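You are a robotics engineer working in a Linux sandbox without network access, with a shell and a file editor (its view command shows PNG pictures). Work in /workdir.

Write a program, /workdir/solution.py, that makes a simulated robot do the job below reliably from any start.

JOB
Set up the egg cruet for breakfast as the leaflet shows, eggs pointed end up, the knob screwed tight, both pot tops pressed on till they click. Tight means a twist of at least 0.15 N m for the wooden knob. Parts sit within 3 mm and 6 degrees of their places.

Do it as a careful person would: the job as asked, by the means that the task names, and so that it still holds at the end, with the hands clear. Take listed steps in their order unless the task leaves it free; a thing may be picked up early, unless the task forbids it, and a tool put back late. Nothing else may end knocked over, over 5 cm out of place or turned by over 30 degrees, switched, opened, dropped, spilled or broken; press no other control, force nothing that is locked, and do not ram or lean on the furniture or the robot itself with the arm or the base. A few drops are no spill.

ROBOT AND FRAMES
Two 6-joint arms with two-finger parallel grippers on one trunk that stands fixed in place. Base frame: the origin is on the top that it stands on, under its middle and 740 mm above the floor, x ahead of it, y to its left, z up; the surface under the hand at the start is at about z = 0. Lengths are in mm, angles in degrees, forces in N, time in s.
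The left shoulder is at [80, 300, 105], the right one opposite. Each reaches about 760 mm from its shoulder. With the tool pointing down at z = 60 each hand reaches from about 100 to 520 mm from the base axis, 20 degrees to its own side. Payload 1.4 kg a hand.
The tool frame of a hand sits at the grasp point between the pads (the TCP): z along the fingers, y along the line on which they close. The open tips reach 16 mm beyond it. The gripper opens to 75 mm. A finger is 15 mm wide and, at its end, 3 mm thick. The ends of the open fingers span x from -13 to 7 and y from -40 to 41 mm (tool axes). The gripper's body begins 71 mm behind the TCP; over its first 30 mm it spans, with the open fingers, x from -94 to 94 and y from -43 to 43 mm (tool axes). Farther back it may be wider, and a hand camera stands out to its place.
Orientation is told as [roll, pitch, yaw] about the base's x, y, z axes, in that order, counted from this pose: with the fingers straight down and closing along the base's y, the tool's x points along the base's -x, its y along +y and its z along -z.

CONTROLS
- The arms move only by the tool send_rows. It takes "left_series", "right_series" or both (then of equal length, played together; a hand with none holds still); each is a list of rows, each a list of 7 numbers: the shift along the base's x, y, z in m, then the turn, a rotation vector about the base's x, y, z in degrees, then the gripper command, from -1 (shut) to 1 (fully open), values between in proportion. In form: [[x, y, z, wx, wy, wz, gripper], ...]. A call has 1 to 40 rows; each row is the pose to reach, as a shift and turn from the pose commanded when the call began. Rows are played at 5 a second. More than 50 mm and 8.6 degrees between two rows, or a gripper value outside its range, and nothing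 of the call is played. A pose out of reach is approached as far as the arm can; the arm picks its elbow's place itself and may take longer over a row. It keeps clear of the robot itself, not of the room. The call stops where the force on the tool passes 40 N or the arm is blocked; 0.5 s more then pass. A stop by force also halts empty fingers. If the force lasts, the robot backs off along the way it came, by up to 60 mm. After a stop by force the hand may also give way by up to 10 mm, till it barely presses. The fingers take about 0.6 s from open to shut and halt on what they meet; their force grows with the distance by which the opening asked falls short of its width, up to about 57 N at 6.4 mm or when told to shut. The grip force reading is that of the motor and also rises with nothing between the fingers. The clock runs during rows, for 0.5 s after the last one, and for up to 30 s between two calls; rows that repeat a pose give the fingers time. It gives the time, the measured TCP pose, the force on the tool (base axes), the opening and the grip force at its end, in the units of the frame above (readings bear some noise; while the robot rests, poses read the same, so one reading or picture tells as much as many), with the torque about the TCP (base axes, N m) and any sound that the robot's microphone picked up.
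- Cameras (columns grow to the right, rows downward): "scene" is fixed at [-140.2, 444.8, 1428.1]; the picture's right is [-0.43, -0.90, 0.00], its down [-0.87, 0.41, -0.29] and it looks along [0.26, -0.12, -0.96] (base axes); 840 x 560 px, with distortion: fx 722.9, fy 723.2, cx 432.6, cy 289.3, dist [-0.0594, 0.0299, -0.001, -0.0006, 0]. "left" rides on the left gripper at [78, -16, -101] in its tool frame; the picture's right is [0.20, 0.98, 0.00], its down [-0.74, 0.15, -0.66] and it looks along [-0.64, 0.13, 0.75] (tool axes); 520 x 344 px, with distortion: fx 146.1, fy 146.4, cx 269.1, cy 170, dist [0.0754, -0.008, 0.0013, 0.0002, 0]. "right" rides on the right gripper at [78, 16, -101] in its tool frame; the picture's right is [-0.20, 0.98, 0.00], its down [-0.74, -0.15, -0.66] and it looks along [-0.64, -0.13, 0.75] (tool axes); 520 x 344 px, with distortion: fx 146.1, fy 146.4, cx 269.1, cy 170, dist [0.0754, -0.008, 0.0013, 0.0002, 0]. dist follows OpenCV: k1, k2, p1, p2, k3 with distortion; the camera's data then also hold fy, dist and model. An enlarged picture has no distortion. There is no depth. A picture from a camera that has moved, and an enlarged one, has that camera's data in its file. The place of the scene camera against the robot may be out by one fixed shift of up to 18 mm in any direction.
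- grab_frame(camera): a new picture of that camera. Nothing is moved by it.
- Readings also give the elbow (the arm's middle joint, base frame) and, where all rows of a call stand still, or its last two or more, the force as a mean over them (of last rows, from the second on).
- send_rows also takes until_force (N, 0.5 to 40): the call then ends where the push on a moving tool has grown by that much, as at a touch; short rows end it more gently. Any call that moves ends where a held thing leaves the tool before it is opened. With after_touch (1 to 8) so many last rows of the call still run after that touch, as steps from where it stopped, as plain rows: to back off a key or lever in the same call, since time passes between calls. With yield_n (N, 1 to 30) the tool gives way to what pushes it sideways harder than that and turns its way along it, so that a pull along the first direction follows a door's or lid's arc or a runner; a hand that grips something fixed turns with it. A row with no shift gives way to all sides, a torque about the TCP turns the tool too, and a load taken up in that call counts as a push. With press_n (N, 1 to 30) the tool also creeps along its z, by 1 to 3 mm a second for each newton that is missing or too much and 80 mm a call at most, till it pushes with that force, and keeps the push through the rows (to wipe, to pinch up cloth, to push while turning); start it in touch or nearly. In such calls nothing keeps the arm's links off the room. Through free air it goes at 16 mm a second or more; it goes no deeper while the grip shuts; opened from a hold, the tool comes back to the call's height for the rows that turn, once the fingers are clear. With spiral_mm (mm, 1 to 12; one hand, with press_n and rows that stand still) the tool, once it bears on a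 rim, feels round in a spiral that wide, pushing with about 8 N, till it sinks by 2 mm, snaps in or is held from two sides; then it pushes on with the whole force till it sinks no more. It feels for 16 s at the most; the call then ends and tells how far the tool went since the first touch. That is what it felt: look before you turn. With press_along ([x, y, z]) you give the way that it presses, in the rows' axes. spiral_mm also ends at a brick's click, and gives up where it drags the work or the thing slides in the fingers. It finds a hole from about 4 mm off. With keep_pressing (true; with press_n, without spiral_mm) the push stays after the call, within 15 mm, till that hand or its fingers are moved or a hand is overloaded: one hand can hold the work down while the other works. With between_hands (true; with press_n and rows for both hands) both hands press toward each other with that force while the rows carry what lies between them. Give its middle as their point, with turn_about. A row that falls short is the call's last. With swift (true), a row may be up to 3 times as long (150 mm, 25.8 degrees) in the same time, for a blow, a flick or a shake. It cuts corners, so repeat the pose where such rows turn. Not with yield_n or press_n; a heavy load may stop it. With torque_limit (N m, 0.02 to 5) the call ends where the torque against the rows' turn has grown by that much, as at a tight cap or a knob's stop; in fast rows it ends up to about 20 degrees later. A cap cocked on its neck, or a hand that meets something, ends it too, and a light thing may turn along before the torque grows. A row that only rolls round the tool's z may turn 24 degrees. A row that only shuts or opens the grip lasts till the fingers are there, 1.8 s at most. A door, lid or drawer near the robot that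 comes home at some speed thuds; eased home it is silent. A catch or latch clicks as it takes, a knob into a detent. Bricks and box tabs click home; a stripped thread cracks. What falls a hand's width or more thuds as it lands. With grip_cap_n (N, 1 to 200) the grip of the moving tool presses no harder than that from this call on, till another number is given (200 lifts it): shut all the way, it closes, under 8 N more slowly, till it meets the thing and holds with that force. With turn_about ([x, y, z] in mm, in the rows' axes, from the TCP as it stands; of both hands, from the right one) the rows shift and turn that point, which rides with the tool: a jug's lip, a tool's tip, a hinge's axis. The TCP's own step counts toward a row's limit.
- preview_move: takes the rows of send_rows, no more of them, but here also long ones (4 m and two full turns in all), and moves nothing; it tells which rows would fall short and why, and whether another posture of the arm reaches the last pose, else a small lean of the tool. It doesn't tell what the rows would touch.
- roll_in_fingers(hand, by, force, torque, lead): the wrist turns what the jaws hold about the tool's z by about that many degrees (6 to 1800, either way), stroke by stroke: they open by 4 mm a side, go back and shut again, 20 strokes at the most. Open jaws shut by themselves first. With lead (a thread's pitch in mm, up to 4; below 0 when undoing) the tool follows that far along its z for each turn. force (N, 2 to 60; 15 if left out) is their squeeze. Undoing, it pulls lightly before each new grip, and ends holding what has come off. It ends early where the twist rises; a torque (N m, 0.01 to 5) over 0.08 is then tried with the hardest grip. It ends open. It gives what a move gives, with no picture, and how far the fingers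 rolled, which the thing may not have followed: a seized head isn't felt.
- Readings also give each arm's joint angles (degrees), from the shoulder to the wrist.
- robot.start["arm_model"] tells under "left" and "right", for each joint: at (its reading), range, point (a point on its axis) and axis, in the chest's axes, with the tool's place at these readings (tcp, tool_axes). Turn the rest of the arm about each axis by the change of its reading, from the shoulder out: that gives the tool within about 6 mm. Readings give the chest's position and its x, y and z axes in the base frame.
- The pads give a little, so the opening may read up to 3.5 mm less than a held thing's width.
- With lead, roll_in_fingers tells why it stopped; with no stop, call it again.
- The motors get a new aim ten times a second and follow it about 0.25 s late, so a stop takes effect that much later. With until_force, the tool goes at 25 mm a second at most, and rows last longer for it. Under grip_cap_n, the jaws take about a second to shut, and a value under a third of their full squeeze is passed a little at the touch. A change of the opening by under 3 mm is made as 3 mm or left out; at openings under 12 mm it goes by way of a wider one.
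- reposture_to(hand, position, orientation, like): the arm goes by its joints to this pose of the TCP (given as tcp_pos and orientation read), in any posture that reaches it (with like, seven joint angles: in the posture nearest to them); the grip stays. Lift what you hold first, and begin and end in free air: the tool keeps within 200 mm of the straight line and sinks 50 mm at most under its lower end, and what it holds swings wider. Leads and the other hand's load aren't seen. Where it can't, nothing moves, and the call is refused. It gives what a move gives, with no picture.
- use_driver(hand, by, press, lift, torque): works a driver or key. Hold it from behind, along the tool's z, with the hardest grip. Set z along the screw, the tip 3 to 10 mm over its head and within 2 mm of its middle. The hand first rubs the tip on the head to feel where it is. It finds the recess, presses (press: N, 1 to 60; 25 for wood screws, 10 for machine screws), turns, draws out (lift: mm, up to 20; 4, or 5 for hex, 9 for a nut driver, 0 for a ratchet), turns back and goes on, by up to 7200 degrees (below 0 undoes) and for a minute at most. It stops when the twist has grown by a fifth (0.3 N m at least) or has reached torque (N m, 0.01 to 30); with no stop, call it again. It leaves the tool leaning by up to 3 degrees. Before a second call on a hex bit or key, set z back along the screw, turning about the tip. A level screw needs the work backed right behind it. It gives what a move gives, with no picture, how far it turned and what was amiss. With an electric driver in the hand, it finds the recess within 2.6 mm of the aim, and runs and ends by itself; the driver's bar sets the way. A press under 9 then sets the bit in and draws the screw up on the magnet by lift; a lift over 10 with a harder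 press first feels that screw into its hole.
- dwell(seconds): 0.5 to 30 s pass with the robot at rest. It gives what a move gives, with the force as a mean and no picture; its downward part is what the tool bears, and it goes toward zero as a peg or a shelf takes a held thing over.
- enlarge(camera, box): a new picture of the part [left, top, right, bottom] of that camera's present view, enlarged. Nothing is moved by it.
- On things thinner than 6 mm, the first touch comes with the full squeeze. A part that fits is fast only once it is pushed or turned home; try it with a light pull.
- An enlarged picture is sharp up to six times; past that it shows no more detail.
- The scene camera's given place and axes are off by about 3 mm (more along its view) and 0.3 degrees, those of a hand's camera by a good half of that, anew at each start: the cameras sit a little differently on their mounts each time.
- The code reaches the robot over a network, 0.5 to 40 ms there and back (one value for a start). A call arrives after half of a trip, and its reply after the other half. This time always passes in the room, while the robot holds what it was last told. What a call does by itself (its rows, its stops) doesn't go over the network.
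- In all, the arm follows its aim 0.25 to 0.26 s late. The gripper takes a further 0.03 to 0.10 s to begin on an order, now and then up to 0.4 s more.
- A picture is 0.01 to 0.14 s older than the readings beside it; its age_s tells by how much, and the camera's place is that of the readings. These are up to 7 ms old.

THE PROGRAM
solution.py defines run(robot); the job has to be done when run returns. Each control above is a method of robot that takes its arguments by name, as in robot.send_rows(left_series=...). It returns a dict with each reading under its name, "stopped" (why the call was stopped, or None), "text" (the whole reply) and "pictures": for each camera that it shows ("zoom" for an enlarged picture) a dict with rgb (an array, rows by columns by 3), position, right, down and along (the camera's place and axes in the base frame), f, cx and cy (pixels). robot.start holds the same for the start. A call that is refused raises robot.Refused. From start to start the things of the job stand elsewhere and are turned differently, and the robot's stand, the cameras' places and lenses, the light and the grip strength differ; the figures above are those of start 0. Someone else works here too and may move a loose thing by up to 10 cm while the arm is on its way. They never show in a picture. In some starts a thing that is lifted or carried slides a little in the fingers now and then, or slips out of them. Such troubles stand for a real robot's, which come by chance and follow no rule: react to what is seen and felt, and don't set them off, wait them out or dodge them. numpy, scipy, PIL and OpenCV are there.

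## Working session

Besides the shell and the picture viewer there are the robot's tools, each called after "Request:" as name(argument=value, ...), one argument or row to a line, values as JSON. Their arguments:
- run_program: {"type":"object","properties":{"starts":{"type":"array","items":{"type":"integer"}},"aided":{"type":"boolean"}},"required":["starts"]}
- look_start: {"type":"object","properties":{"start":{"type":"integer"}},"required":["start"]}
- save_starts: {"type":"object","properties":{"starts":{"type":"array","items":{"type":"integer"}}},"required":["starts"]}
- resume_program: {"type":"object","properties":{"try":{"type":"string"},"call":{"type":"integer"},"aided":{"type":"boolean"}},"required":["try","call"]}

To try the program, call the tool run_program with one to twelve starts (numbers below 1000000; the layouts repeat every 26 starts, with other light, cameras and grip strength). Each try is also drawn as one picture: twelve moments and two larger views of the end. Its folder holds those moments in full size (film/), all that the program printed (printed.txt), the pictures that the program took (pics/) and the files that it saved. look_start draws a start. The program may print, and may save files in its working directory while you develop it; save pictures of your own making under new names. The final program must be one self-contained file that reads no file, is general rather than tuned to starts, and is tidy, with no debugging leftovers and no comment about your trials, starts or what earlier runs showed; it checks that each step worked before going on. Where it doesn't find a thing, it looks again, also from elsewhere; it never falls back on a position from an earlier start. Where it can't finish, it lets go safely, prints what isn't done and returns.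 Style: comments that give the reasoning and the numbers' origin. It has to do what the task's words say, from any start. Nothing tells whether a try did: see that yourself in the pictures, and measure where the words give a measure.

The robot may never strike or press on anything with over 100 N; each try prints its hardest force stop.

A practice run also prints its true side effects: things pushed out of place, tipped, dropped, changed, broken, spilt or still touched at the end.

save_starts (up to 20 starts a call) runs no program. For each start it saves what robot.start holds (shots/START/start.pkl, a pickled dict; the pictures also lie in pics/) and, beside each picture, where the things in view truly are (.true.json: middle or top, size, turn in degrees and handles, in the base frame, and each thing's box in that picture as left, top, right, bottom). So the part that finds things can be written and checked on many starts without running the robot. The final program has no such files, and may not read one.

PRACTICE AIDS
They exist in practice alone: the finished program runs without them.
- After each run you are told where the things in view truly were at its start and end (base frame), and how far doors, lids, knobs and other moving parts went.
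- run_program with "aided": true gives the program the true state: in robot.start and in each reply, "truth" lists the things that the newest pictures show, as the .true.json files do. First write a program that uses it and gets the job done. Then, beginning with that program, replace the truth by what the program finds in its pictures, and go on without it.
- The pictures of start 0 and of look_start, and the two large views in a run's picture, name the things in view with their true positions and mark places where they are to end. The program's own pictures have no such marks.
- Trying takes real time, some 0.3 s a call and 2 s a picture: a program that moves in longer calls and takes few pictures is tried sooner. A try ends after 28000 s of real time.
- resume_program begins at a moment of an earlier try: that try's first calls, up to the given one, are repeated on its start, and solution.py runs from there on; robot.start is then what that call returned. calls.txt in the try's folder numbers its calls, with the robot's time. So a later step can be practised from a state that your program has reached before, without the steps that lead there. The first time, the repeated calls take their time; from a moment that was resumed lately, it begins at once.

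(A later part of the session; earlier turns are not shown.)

Request:
run_program(
  starts=[77,59,58,79,62,57,61,46,48,39],
  aided=true,
)

```text
start 77: the program ran to its end; ended at 1448 s after 1059 calls; force stops 0; side effects: none; picture: runs/026_start77/film.png
truly, at the start (base frame, mm): cruet base middle [352.0, 158.0, 63.0], turned 97.0 degrees; column middle [379.0, 359.0, 45.0], turned -92.0 degrees; teal egg cup middle [169.0, 527.0, 27.0], turned 29.0 degrees; boiled egg middle [290.0, 533.0, 32.0], turned -92.0 degrees; teal egg cup middle [192.0, 451.0, 27.0], turned -92.0 degrees; boiled egg middle [287.0, 448.0, 32.0], turned -92.0 degrees; teal egg cup middle [189.0, 366.0, 27.0], turned -92.0 degrees; boiled egg middle [385.0, 529.0, 32.0], turned -92.0 degrees; teal egg cup middle [284.0, 363.0, 27.0], turned -92.0 degrees; boiled egg middle [382.0, 444.0, 32.0], turned -92.0 degrees; salt pot middle [300.0, -148.0, 31.0], turned -90.0 degrees; pepper pot middle [300.0, -214.0, 31.0], turned -90.0 degrees; spoon gallery middle [285.0, -55.0, 13.0], turned -78.0 degrees; egg spoon middle [390.0, -48.0, 61.0], turned -90.0 degrees; egg spoon middle [390.0, -98.0, 61.0], turned -90.0 degrees; egg spoon middle [390.0, -148.0, 61.0], turned -90.0 degrees
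truly, at the end (base frame, mm): cruet base middle [352.0, 158.0, 63.0], turned 97.0 degrees; column middle [353.0, 157.0, 55.0], turned -173.0 degrees; teal egg cup middle [394.0, 211.0, 37.0], turned -24.0 degrees; boiled egg middle [298.0, 199.0, 67.0], turned -175.0 degrees; teal egg cup middle [406.0, 116.0, 37.0], turned -129.0 degrees; boiled egg middle [393.0, 211.0, 67.0], turned -145.0 degrees; teal egg cup middle [299.0, 199.0, 37.0], turned 140.0 degrees; boiled egg middle [311.0, 103.0, 67.0], turned -158.0 degrees; teal egg cup middle [310.0, 104.0, 37.0], turned 170.0 degrees; boiled egg middle [406.0, 116.0, 67.0], turned -145.0 degrees; salt pot middle [364.0, 61.0, 41.0], turned -68.0 degrees; pepper pot middle [340.0, 255.0, 41.0], turned -53.0 degrees; spoon gallery middle [352.0, 158.0, 104.0], turned 7.0 degrees; egg spoon middle [348.0, 194.0, 83.0], turned -173.0 degrees; egg spoon middle [317.0, 153.0, 83.0], turned -83.0 degrees; egg spoon middle [357.0, 122.0, 83.0], turned 6.0 degrees
The cruet is set up.

start 59: the program ran to its end; ended at 1508 s after 1156 calls; force stops 0; side effects: none; picture: runs/026_start59/film.png
truly, at the start (base frame, mm): cruet base middle [370.0, 119.0, 63.0], turned -105.0 degrees; column middle [430.0, 322.0, 45.0], turned -90.0 degrees; boiled egg middle [335.0, 492.0, 32.0], turned -90.0 degrees; teal egg cup middle [267.0, 398.0, 27.0], turned -177.0 degrees; boiled egg middle [335.0, 407.0, 32.0], turned -90.0 degrees; teal egg cup middle [240.0, 322.0, 27.0], turned -90.0 degrees; boiled egg middle [430.0, 492.0, 32.0], turned -90.0 degrees; teal egg cup middle [335.0, 322.0, 27.0], turned -90.0 degrees; boiled egg middle [430.0, 407.0, 32.0], turned -90.0 degrees; salt pot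 middle [350.0, -198.0, 31.0], turned -90.0 degrees; pepper pot middle [350.0, -264.0, 31.0], turned -90.0 degrees; spoon gallery middle [335.0, -105.0, 13.0], turned -78.0 degrees; egg spoon middle [440.0, -98.0, 61.0], turned -90.0 degrees; egg spoon middle [440.0, -148.0, 61.0], turned -90.0 degrees; egg spoon middle [440.0, -198.0, 61.0], turned -90.0 degrees; egg spoon middle [440.0, -248.0, 61.0], turned -90.0 degrees
truly, at the end (base frame, mm): cruet base middle [370.0, 119.0, 63.0], turned -105.0 degrees; column middle [370.0, 119.0, 55.0], turned -119.0 degrees; teal egg cup middle [404.0, 61.0, 37.0], turned -43.0 degrees; boiled egg middle [336.0, 177.0, 67.0], turned -180.0 degrees; teal egg cup middle [336.0, 177.0, 37.0], turned 93.0 degrees; boiled egg middle [404.0, 60.0, 67.0], turned -164.0 degrees; teal egg cup middle [429.0, 153.0, 37.0], turned -60.0 degrees; boiled egg middle [429.0, 153.0, 67.0], turned -89.0 degrees; teal egg cup middle [312.0, 84.0, 37.0], turned -90.0 degrees; boiled egg middle [313.0, 83.0, 67.0], turned -180.0 degrees; salt pot middle [395.0, 213.0, 41.0], turned -29.0 degrees; pepper pot middle [345.0, 24.0, 41.0], turned -44.0 degrees; spoon gallery middle [370.0, 119.0, 104.0], turned -105.0 degrees; egg spoon middle [380.0, 153.0, 83.0], turned 165.0 degrees; egg spoon middle [336.0, 127.0, 83.0], turned -105.0 degrees; egg spoon middle [362.0, 84.0, 83.0], turned -15.0 degrees
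Setback: the right hand does not come to its mark
The cruet is set up.

start 58: the program ran to its end; ended at 412 s after 391 calls; force stops 0; side effects: none; picture: runs/026_start58/film.png
truly, at the start (base frame, mm): cruet base middle [266.0, 90.0, 63.0], turned 6.0 degrees; column middle [406.0, 271.0, 45.0], turned -90.0 degrees; teal egg cup middle [217.0, 442.0, 27.0], turned -90.0 degrees; boiled egg middle [312.0, 441.0, 32.0], turned -90.0 degrees; teal egg cup middle [187.0, 362.0, 27.0], turned 103.0 degrees; boiled egg middle [312.0, 356.0, 32.0], turned -90.0 degrees; teal egg cup middle [216.0, 272.0, 27.0], turned -90.0 degrees; boiled egg middle [407.0, 441.0, 32.0], turned -90.0 degrees; teal egg cup middle [311.0, 271.0, 27.0], turned -90.0 degrees; boiled egg middle [407.0, 356.0, 32.0], turned -90.0 degrees; salt pot middle [350.0, -248.0, 31.0], turned -90.0 degrees; pepper pot middle [350.0, -314.0, 31.0], turned -90.0 degrees; spoon gallery middle [335.0, -155.0, 13.0], turned -78.0 degrees; egg spoon middle [440.0, -148.0, 61.0], turned -90.0 degrees; egg spoon middle [440.0, -198.0, 61.0], turned -90.0 degrees; egg spoon middle [440.0, -248.0, 61.0], turned -90.0 degrees
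truly, at the end (base frame, mm): cruet base middle [266.0, 90.0, 63.0], turned 6.0 degrees; column middle [406.0, 271.0, 45.0], turned -90.0 degrees; teal egg cup middle [217.0, 442.0, 27.0], turned -90.0 degrees; boiled egg middle [312.0, 441.0, 32.0], turned -90.0 degrees; teal egg cup middle [187.0, 362.0, 27.0], turned 103.0 degrees; boiled egg middle [312.0, 356.0, 32.0], turned -90.0 degrees; teal egg cup middle [216.0, 272.0, 27.0], turned -90.0 degrees; boiled egg middle [407.0, 441.0, 32.0], turned -90.0 degrees; teal egg cup middle [311.0, 271.0, 27.0], turned -90.0 degrees; boiled egg middle [407.0, 356.0, 32.0], turned -90.0 degrees; salt pot middle [350.0, -248.0, 31.0], turned -90.0 degrees; pepper pot middle [350.0, -314.0, 31.0], turned -90.0 degrees; spoon gallery middle [335.0, -155.0, 13.0], turned -78.0 degrees; egg spoon middle [440.0, -148.0, 61.0], turned -90.0 degrees; egg spoon middle [440.0, -198.0, 61.0], turned -90.0 degrees; egg spoon middle [440.0, -248.0, 61.0], turned -90.0 degrees
Setback: found no cup
Setback: found no cup
Not done: 1 x column, 4 x cup, 1 x salt, 1 x pepper, 1 x silver, 1 x gold, 4 x egg, 1 x gallery, 1 x knob, 4 x spoon

start 79: the program ran to its end; ended at 1555 s after 1166 calls; force stops 0; side effects: none; picture: runs/026_start79/film.png
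truly, at the start (base frame, mm): cruet base middle [368.0, 221.0, 63.0], turned -93.0 degrees; column middle [430.0, 422.0, 45.0], turned -90.0 degrees; teal egg cup middle [122.0, 578.0, 23.0], turned 81.0 degrees; boiled egg middle [335.0, 592.0, 32.0], turned -90.0 degrees; teal egg cup middle [131.0, 501.0, 23.0], turned 70.0 degrees; boiled egg middle [335.0, 507.0, 32.0], turned -90.0 degrees; teal egg cup middle [240.0, 422.0, 27.0], turned -90.0 degrees; boiled egg middle [430.0, 592.0, 32.0], turned -90.0 degrees; teal egg cup middle [335.0, 422.0, 27.0], turned -90.0 degrees; boiled egg middle [430.0, 507.0, 32.0], turned -90.0 degrees; salt pot middle [350.0, -98.0, 31.0], turned -90.0 degrees; pepper pot middle [350.0, -164.0, 31.0], turned -90.0 degrees; spoon gallery middle [335.0, -5.0, 13.0], turned -78.0 degrees; egg spoon middle [440.0, 2.0, 61.0], turned -90.0 degrees; egg spoon middle [440.0, -48.0, 61.0], turned -90.0 degrees; egg spoon middle [440.0, -98.0, 61.0], turned -90.0 degrees
truly, at the end (base frame, mm): cruet base middle [368.0, 221.0, 63.0], turned -93.0 degrees; column middle [369.0, 221.0, 55.0], turned -169.0 degrees; teal egg cup middle [318.0, 175.0, 37.0], turned 33.0 degrees; boiled egg middle [322.0, 271.0, 67.0], turned -153.0 degrees; teal egg cup middle [419.0, 266.0, 37.0], turned 19.0 degrees; boiled egg middle [419.0, 266.0, 67.0], turned -168.0 degrees; teal egg cup middle [414.0, 170.0, 37.0], turned -122.0 degrees; boiled egg middle [318.0, 175.0, 67.0], turned -168.0 degrees; teal egg cup middle [322.0, 271.0, 37.0], turned -153.0 degrees; boiled egg middle [415.0, 170.0, 67.0], turned -153.0 degrees; salt pot middle [373.0, 319.0, 41.0], turned -19.0 degrees; pepper pot middle [364.0, 123.0, 41.0], turned -64.0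 degrees; spoon gallery middle [368.0, 221.0, 104.0], turned -3.0 degrees; egg spoon middle [370.0, 256.0, 83.0], turned 177.0 degrees; egg spoon middle [333.0, 222.0, 83.0], turned -93.0 degrees; egg spoon middle [367.0, 185.0, 83.0], turned -3.0 degrees
The cruet is set up.

start 62: the program ran to its end; ended at 1452 s after 1083 calls; force stops 0; side effects: none; picture: runs/026_start62/film.png
truly, at the start (base frame, mm): cruet base middle [335.0, 119.0, 63.0], turned -97.0 degrees; column middle [430.0, 322.0, 45.0], turned -90.0 degrees; teal egg cup middle [63.0, 538.0, 23.0], turned 171.0 degrees; boiled egg middle [335.0, 492.0, 32.0], turned -90.0 degrees; teal egg cup middle [261.0, 488.0, 27.0], turned -49.0 degrees; boiled egg middle [335.0, 407.0, 32.0], turned -90.0 degrees; teal egg cup middle [240.0, 322.0, 27.0], turned -90.0 degrees; boiled egg middle [430.0, 492.0, 32.0], turned -90.0 degrees; teal egg cup middle [335.0, 322.0, 27.0], turned -90.0 degrees; boiled egg middle [430.0, 407.0, 32.0], turned -90.0 degrees; salt pot middle [350.0, -198.0, 31.0], turned -90.0 degrees; pepper pot middle [350.0, -264.0, 31.0], turned -90.0 degrees; spoon gallery middle [335.0, -105.0, 13.0], turned -78.0 degrees; egg spoon middle [440.0, -98.0, 61.0], turned -90.0 degrees; egg spoon middle [440.0, -148.0, 61.0], turned -90.0 degrees; egg spoon middle [440.0, -198.0, 61.0], turned -90.0 degrees
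truly, at the end (base frame, mm): cruet base middle [335.0, 119.0, 63.0], turned -97.0 degrees; column middle [335.0, 119.0, 55.0], turned -127.0 degrees; teal egg cup middle [389.0, 160.0, 37.0], turned 73.0 degrees; boiled egg middle [377.0, 65.0, 67.0], turned -158.0 degrees; teal egg cup middle [294.0, 172.0, 37.0], turned -131.0 degrees; boiled egg middle [282.0, 77.0, 67.0], turned -157.0 degrees; teal egg cup middle [377.0, 66.0, 37.0], turned -173.0 degrees; boiled egg middle [294.0, 171.0, 67.0], turned -142.0 degrees; teal egg cup middle [281.0, 77.0, 37.0], turned 173.0 degrees; boiled egg middle [389.0, 160.0, 67.0], turned -142.0 degrees; salt pot middle [347.0, 216.0, 41.0], turned -68.0 degrees; pepper pot middle [322.0, 22.0, 41.0], turned -38.0 degrees; spoon gallery middle [335.0, 119.0, 104.0], turned -7.0 degrees; egg spoon middle [340.0, 154.0, 83.0], turned 173.0 degrees; egg spoon middle [331.0, 83.0, 83.0], turned -8.0 degrees; egg spoon middle [300.0, 123.0, 83.0], turned -97.0 degrees
The cruet is set up.

start 57: the program ran to its end; ended at 1441 s after 1073 calls; force stops 0; side effects: none; picture: runs/026_start57/film.png
truly, at the start (base frame, mm): cruet base middle [363.0, 68.0, 63.0], turned 80.0 degrees; column middle [430.0, 272.0, 45.0], turned -90.0 degrees; teal egg cup middle [62.0, 501.0, 23.0], turned 51.0 degrees; boiled egg middle [335.0, 442.0, 32.0], turned -90.0 degrees; teal egg cup middle [275.0, 362.0, 27.0], turned 88.0 degrees; boiled egg middle [335.0, 357.0, 32.0], turned -90.0 degrees; teal egg cup middle [240.0, 272.0, 27.0], turned -90.0 degrees; boiled egg middle [430.0, 442.0, 32.0], turned -90.0 degrees; teal egg cup middle [335.0, 272.0, 27.0], turned -90.0 degrees; boiled egg middle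 [430.0, 357.0, 32.0], turned -90.0 degrees; salt pot middle [355.0, -249.0, 31.0], turned -90.0 degrees; pepper pot middle [355.0, -315.0, 31.0], turned -90.0 degrees; spoon gallery middle [340.0, -156.0, 13.0], turned -78.0 degrees; egg spoon middle [445.0, -149.0, 61.0], turned -90.0 degrees; egg spoon middle [445.0, -199.0, 61.0], turned -90.0 degrees; egg spoon middle [445.0, -249.0, 61.0], turned -90.0 degrees
truly, at the end (base frame, mm): cruet base middle [363.0, 68.0, 63.0], turned 80.0 degrees; column middle [363.0, 68.0, 55.0], turned -130.0 degrees; teal egg cup middle [323.0, 123.0, 37.0], turned -49.0 degrees; boiled egg middle [418.0, 106.0, 67.0], turned -114.0 degrees; teal egg cup middle [418.0, 107.0, 37.0], turned 48.0 degrees; boiled egg middle [401.0, 12.0, 67.0], turned -145.0 degrees; teal egg cup middle [401.0, 13.0, 37.0], turned -70.0 degrees; boiled egg middle [307.0, 28.0, 67.0], turned -144.0 degrees; teal egg cup middle [307.0, 29.0, 37.0], turned -74.0 degrees; boiled egg middle [323.0, 123.0, 67.0], turned -145.0 degrees; salt pot middle [346.0, -28.0, 41.0], turned -54.0 degrees; pepper pot middle [379.0, 165.0, 41.0], turned -69.0 degrees; spoon gallery middle [363.0, 68.0, 104.0], turned -10.0 degrees; egg spoon middle [357.0, 33.0, 83.0], turned -10.0 degrees; egg spoon middle [328.0, 74.0, 83.0], turned -100.0 degrees; egg spoon middle [368.0, 103.0, 83.0], turned 170.0 degrees
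Setback: the cup is not where it was
The cruet is set up.

start 61: the program ran to its end; ended at 1498 s after 1124 calls; force stops 0; side effects: none; picture: runs/026_start61/film.png
truly, at the start (base frame, mm): cruet base middle [338.0, 208.0, 63.0], turned -86.0 degrees; column middle [440.0, 424.0, 45.0], turned -88.0 degrees; teal egg cup middle [65.0, 528.0, 23.0], turned -96.0 degrees; boiled egg middle [338.0, 590.0, 32.0], turned -88.0 degrees; teal egg cup middle [154.0, 446.0, 23.0], turned -18.0 degrees; boiled egg middle [341.0, 505.0, 32.0], turned -88.0 degrees; teal egg cup middle [250.0, 416.0, 27.0], turned -88.0 degrees; boiled egg middle [433.0, 594.0, 32.0], turned -88.0 degrees; teal egg cup middle [345.0, 420.0, 27.0], turned -88.0 degrees; boiled egg middle [436.0, 509.0, 32.0], turned -88.0 degrees; salt pot middle [350.0, -98.0, 31.0], turned -90.0 degrees; pepper pot middle [350.0, -164.0, 31.0], turned -90.0 degrees; spoon gallery middle [335.0, -5.0, 13.0], turned -78.0 degrees; egg spoon middle [440.0, 2.0, 61.0], turned -90.0 degrees; egg spoon middle [440.0, -48.0, 61.0], turned -90.0 degrees; egg spoon middle [440.0, -98.0, 61.0], turned -90.0 degrees
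truly, at the end (base frame, mm): cruet base middle [338.0, 208.0, 63.0], turned -86.0 degrees; column middle [338.0, 208.0, 55.0], turned 168.0 degrees; teal egg cup middle [287.0, 252.0, 37.0], turned 163.0 degrees; boiled egg middle [382.0, 259.0, 67.0], turned -159.0 degrees; teal egg cup middle [390.0, 164.0, 37.0], turned -149.0 degrees; boiled egg middle [287.0, 252.0, 67.0], turned -143.0 degrees; teal egg cup middle [382.0, 259.0, 37.0], turned -129.0 degrees; boiled egg middle [295.0, 156.0, 67.0], turned -174.0 degrees; teal egg cup middle [294.0, 156.0, 37.0], turned -85.0 degrees; boiled egg middle [389.0, 164.0, 67.0], turned -143.0 degrees; salt pot middle [331.0, 306.0, 41.0], turned -59.0 degrees; pepper pot middle [346.0, 110.0, 41.0], turned -71.0 degrees; spoon gallery middle [338.0, 208.0, 104.0], turned 4.0 degrees; egg spoon middle [335.0, 243.0, 83.0], turned -175.0 degrees; egg spoon middle [303.0, 205.0, 83.0], turned -87.0 degrees; egg spoon middle [340.0, 172.0, 83.0], turned 4.0 degrees
Setback: the salt is not where it was
The cruet is set up.

start 46: the program ran to its end; ended at 1435 s after 1082 calls; force stops 0; side effects: none; picture: runs/026_start46/film.png
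truly, at the start (base frame, mm): cruet base middle [276.0, -167.0, 63.0], turned -178.0 degrees; column middle [430.0, 22.0, 45.0], turned -90.0 degrees; teal egg cup middle [172.0, 248.0, 23.0], turned 76.0 degrees; boiled egg middle [335.0, 192.0, 32.0], turned -90.0 degrees; teal egg cup middle [134.0, 51.0, 23.0], turned -79.0 degrees; boiled egg middle [335.0, 107.0, 32.0], turned -90.0 degrees; teal egg cup middle [240.0, 22.0, 27.0], turned -90.0 degrees; boiled egg middle [430.0, 192.0, 32.0], turned -90.0 degrees; teal egg cup middle [335.0, 22.0, 27.0], turned -90.0 degrees; boiled egg middle [430.0, 107.0, 32.0], turned -90.0 degrees; salt pot middle [350.0, -498.0, 31.0], turned -90.0 degrees; pepper pot middle [350.0, -564.0, 31.0], turned -90.0 degrees; spoon gallery middle [335.0, -405.0, 13.0], turned -78.0 degrees; egg spoon middle [440.0, -398.0, 61.0], turned -90.0 degrees; egg spoon middle [440.0, -448.0, 61.0], turned -90.0 degrees; egg spoon middle [440.0, -498.0, 61.0], turned -90.0 degrees
truly, at the end (base frame, mm): cruet base middle [276.0, -167.0, 63.0], turned -178.0 degrees; column middle [277.0, -167.0, 55.0], turned -117.0 degrees; teal egg cup middle [322.0, -118.0, 37.0], turned -148.0 degrees; boiled egg middle [327.0, -212.0, 67.0], turned -106.0 degrees; teal egg cup middle [226.0, -120.0, 37.0], turned -110.0 degrees; boiled egg middle [230.0, -216.0, 67.0], turned -88.0 degrees; teal egg cup middle [229.0, -216.0, 37.0], turned -89.0 degrees; boiled egg middle [226.0, -121.0, 67.0], turned -148.0 degrees; teal egg cup middle [326.0, -213.0, 37.0], turned -139.0 degrees; boiled egg middle [323.0, -117.0, 67.0], turned -118.0 degrees; salt pot middle [374.0, -163.0, 41.0], turned -13.0 degrees; pepper pot middle [178.0, -170.0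, 41.0], turned -44.0 degrees; spoon gallery middle [276.0, -167.0, 104.0], turned -88.0 degrees; egg spoon middle [278.0, -204.0, 83.0], turned 1.0 degrees; egg spoon middle [240.0, -169.0, 83.0], turned -88.0 degrees; egg spoon middle [275.0, -131.0, 83.0], turned -178.0 degrees
Setback: the cup is not where it was
The cruet is set up.

start 48: the program ran to its end; ended at 1697 s after 1298 calls; force stops 0; side effects: none; picture: runs/026_start48/film.png
truly, at the start (base frame, mm): cruet base middle [365.0, 27.0, 63.0], turned -91.0 degrees; column middle [408.0, 216.0, 45.0], turned -90.0 degrees; teal egg cup middle [200.0, 387.0, 27.0], turned 119.0 degrees; boiled egg middle [314.0, 386.0, 32.0], turned -90.0 degrees; teal egg cup middle [218.0, 301.0, 27.0], turned -90.0 degrees; boiled egg middle [313.0, 301.0, 32.0], turned -90.0 degrees; teal egg cup middle [218.0, 216.0, 27.0], turned -90.0 degrees; boiled egg middle [409.0, 386.0, 32.0], turned -90.0 degrees; teal egg cup middle [313.0, 216.0, 27.0], turned -90.0 degrees; boiled egg middle [408.0, 301.0, 32.0], turned -90.0 degrees; salt pot middle [362.0, -299.0, 31.0], turned -92.0 degrees; pepper pot middle [359.0, -365.0, 31.0], turned -92.0 degrees; spoon gallery middle [350.0, -206.0, 13.0], turned -80.0 degrees; egg spoon middle [455.0, -202.0, 61.0], turned -92.0 degrees; egg spoon middle [453.0, -252.0, 61.0], turned -92.0 degrees; egg spoon middle [452.0, -302.0, 61.0], turned -92.0 degrees
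truly, at the end (base frame, mm): cruet base middle [365.0, 27.0, 63.0], turned -91.0 degrees; column middle [365.0, 27.0, 55.0], turned -106.0 degrees; teal egg cup middle [413.0, 74.0, 37.0], turned 44.0 degrees; boiled egg middle [413.0, 74.0, 67.0], turned -151.0 degrees; teal egg cup middle [318.0, 76.0, 37.0], turned 179.0 degrees; boiled egg middle [317.0, 75.0, 67.0], turned -137.0 degrees; teal egg cup middle [316.0, -20.0, 37.0], turned 147.0 degrees; boiled egg middle [316.0, -21.0, 67.0], turned -152.0 degrees; teal egg cup middle [412.0, -22.0, 37.0], turned -107.0 degrees; boiled egg middle [413.0, -23.0, 67.0], turned -107.0 degrees; salt pot middle [367.0, 125.0, 41.0], turned -64.0 degrees; pepper pot middle [363.0, -72.0, 41.0], turned -48.0 degrees; spoon gallery middle [365.0, 27.0, 104.0], turned -1.0 degrees; egg spoon middle [329.0, 28.0, 83.0], turned -92.0 degrees; egg spoon middle [400.0, 26.0, 83.0], turned 89.0 degrees; egg spoon middle [366.0, 62.0, 83.0], turned 179.0 degrees
Setback: the tray is not where it was
Setback: the tray is not where it was
Setback: the right hand does not come to its mark
Setback: the knob is not where it was
The cruet is set up.

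start 39: the program ran to its end; ended at 1656 s after 1241 calls; force stops 0; side effects: none; picture: runs/026_start39/film.png
truly, at the start (base frame, mm): cruet base middle [361.0, 204.0, 63.0], turned -6.0 degrees; column middle [434.0, 417.0, 45.0], turned -93.0 degrees; teal egg cup middle [253.0, 596.0, 27.0], turned -93.0 degrees; boiled egg middle [348.0, 592.0, 32.0], turned -93.0 degrees; teal egg cup middle [107.0, 486.0, 23.0], turned 164.0 degrees; boiled egg middle [343.0, 507.0, 32.0], turned -93.0 degrees; teal egg cup middle [244.0, 427.0, 27.0], turned -93.0 degrees; boiled egg middle [442.0, 587.0, 32.0], turned -93.0 degrees; teal egg cup middle [339.0, 422.0, 27.0], turned -93.0 degrees; boiled egg middle [438.0, 502.0, 32.0], turned -93.0 degrees; salt pot middle [350.0, -98.0, 31.0], turned -90.0 degrees; pepper pot middle [350.0, -164.0, 31.0], turned -90.0 degrees; spoon gallery middle [335.0, -5.0, 13.0], turned -78.0 degrees; egg spoon middle [440.0, 2.0, 61.0], turned -90.0 degrees; egg spoon middle [440.0, -48.0, 61.0], turned -90.0 degrees; egg spoon middle [440.0, -98.0, 61.0], turned -90.0 degrees
truly, at the end (base frame, mm): cruet base middle [362.0, 204.0, 63.0], turned -6.0 degrees; column middle [362.0, 204.0, 55.0], turned 158.0 degrees; teal egg cup middle [309.0, 161.0, 37.0], turned -130.0 degrees; boiled egg middle [404.0, 150.0, 67.0], turned -175.0 degrees; teal egg cup middle [404.0, 150.0, 37.0], turned 23.0 degrees; boiled egg middle [319.0, 256.0, 67.0], turned -160.0 degrees; teal egg cup middle [415.0, 246.0, 37.0], turned -98.0 degrees; boiled egg middle [308.0, 161.0, 67.0], turned -159.0 degrees; teal egg cup middle [319.0, 257.0, 37.0], turned -159.0 degrees; boiled egg middle [414.0, 246.0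, 67.0], turned -115.0 degrees; salt pot middle [265.0, 215.0, 41.0], turned -82.0 degrees; pepper pot middle [458.0, 193.0, 41.0], turned -68.0 degrees; spoon gallery middle [362.0, 204.0, 104.0], turned -6.0 degrees; egg spoon middle [359.0, 167.0, 83.0], turned -6.0 degrees; egg spoon middle [366.0, 239.0, 83.0], turned 174.0 degrees; egg spoon middle [327.0, 208.0, 83.0], turned -96.0 degrees
Setback: the left hand did not get where it was sent
The cruet is set up.
```

```bash
cd /workdir; ls; ls runs | tail -12; wc -l src/*.py; grep -n "cand cup\|cand " runs/026_start58/say.txt | head -60
```

```text
dev
pics
runs
shots
solution.py
src
start0
025_start51
025_start53
026_start39
026_start46
026_start48
026_start57
026_start58
026_start59
026_start61
026_start62
026_start77
026_start79
   147 src/a_kin.py
   255 src/b_shapes.py
   218 src/c_vision.py
   173 src/d_arm.py
   111 src/e_scene.py
   379 src/f_bench.py
   191 src/g_plan.py
   113 src/h_scout.py
   401 src/i_job.py
  1988 total
3:7 cand base 0.94>0.94@271,87/0
4:7 cand tray 1.28>1.28@319,353/0 1.27>1.27@342,-226/0
5:7 cand leaflet 1.35>1.35@518,83/30
6:7 cand block 1.08>1.08@446,-225/0
8:15 cand cup 1.22>1.20@317,269/0 1.10>1.18@223,440/0
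9:17 cand egg 1.43>1.44@412,353/0 1.42>1.43@317,354/0 1.36>1.36@413,437/0
10:18 cand gallery 1.04>1.21@339,-158/0
11:19 cand column 1.03>1.14@411,268/0
12:21 cand pot 1.25>1.16@354,-251/0 0.91>1.00@354,-318/0 0.56>0.39@232,-160/0
13:23 cand top 1.12>1.25@210,-248/0 0.80>1.04@248,-317/0 0.59>0.40@319,-555/0
14:24 cand knob 0.89>1.13@239,-166/0
17:31 cand cup 1.24>1.20@222,270/0
42:62 cand egg 1.25>1.22@317,438/0
```

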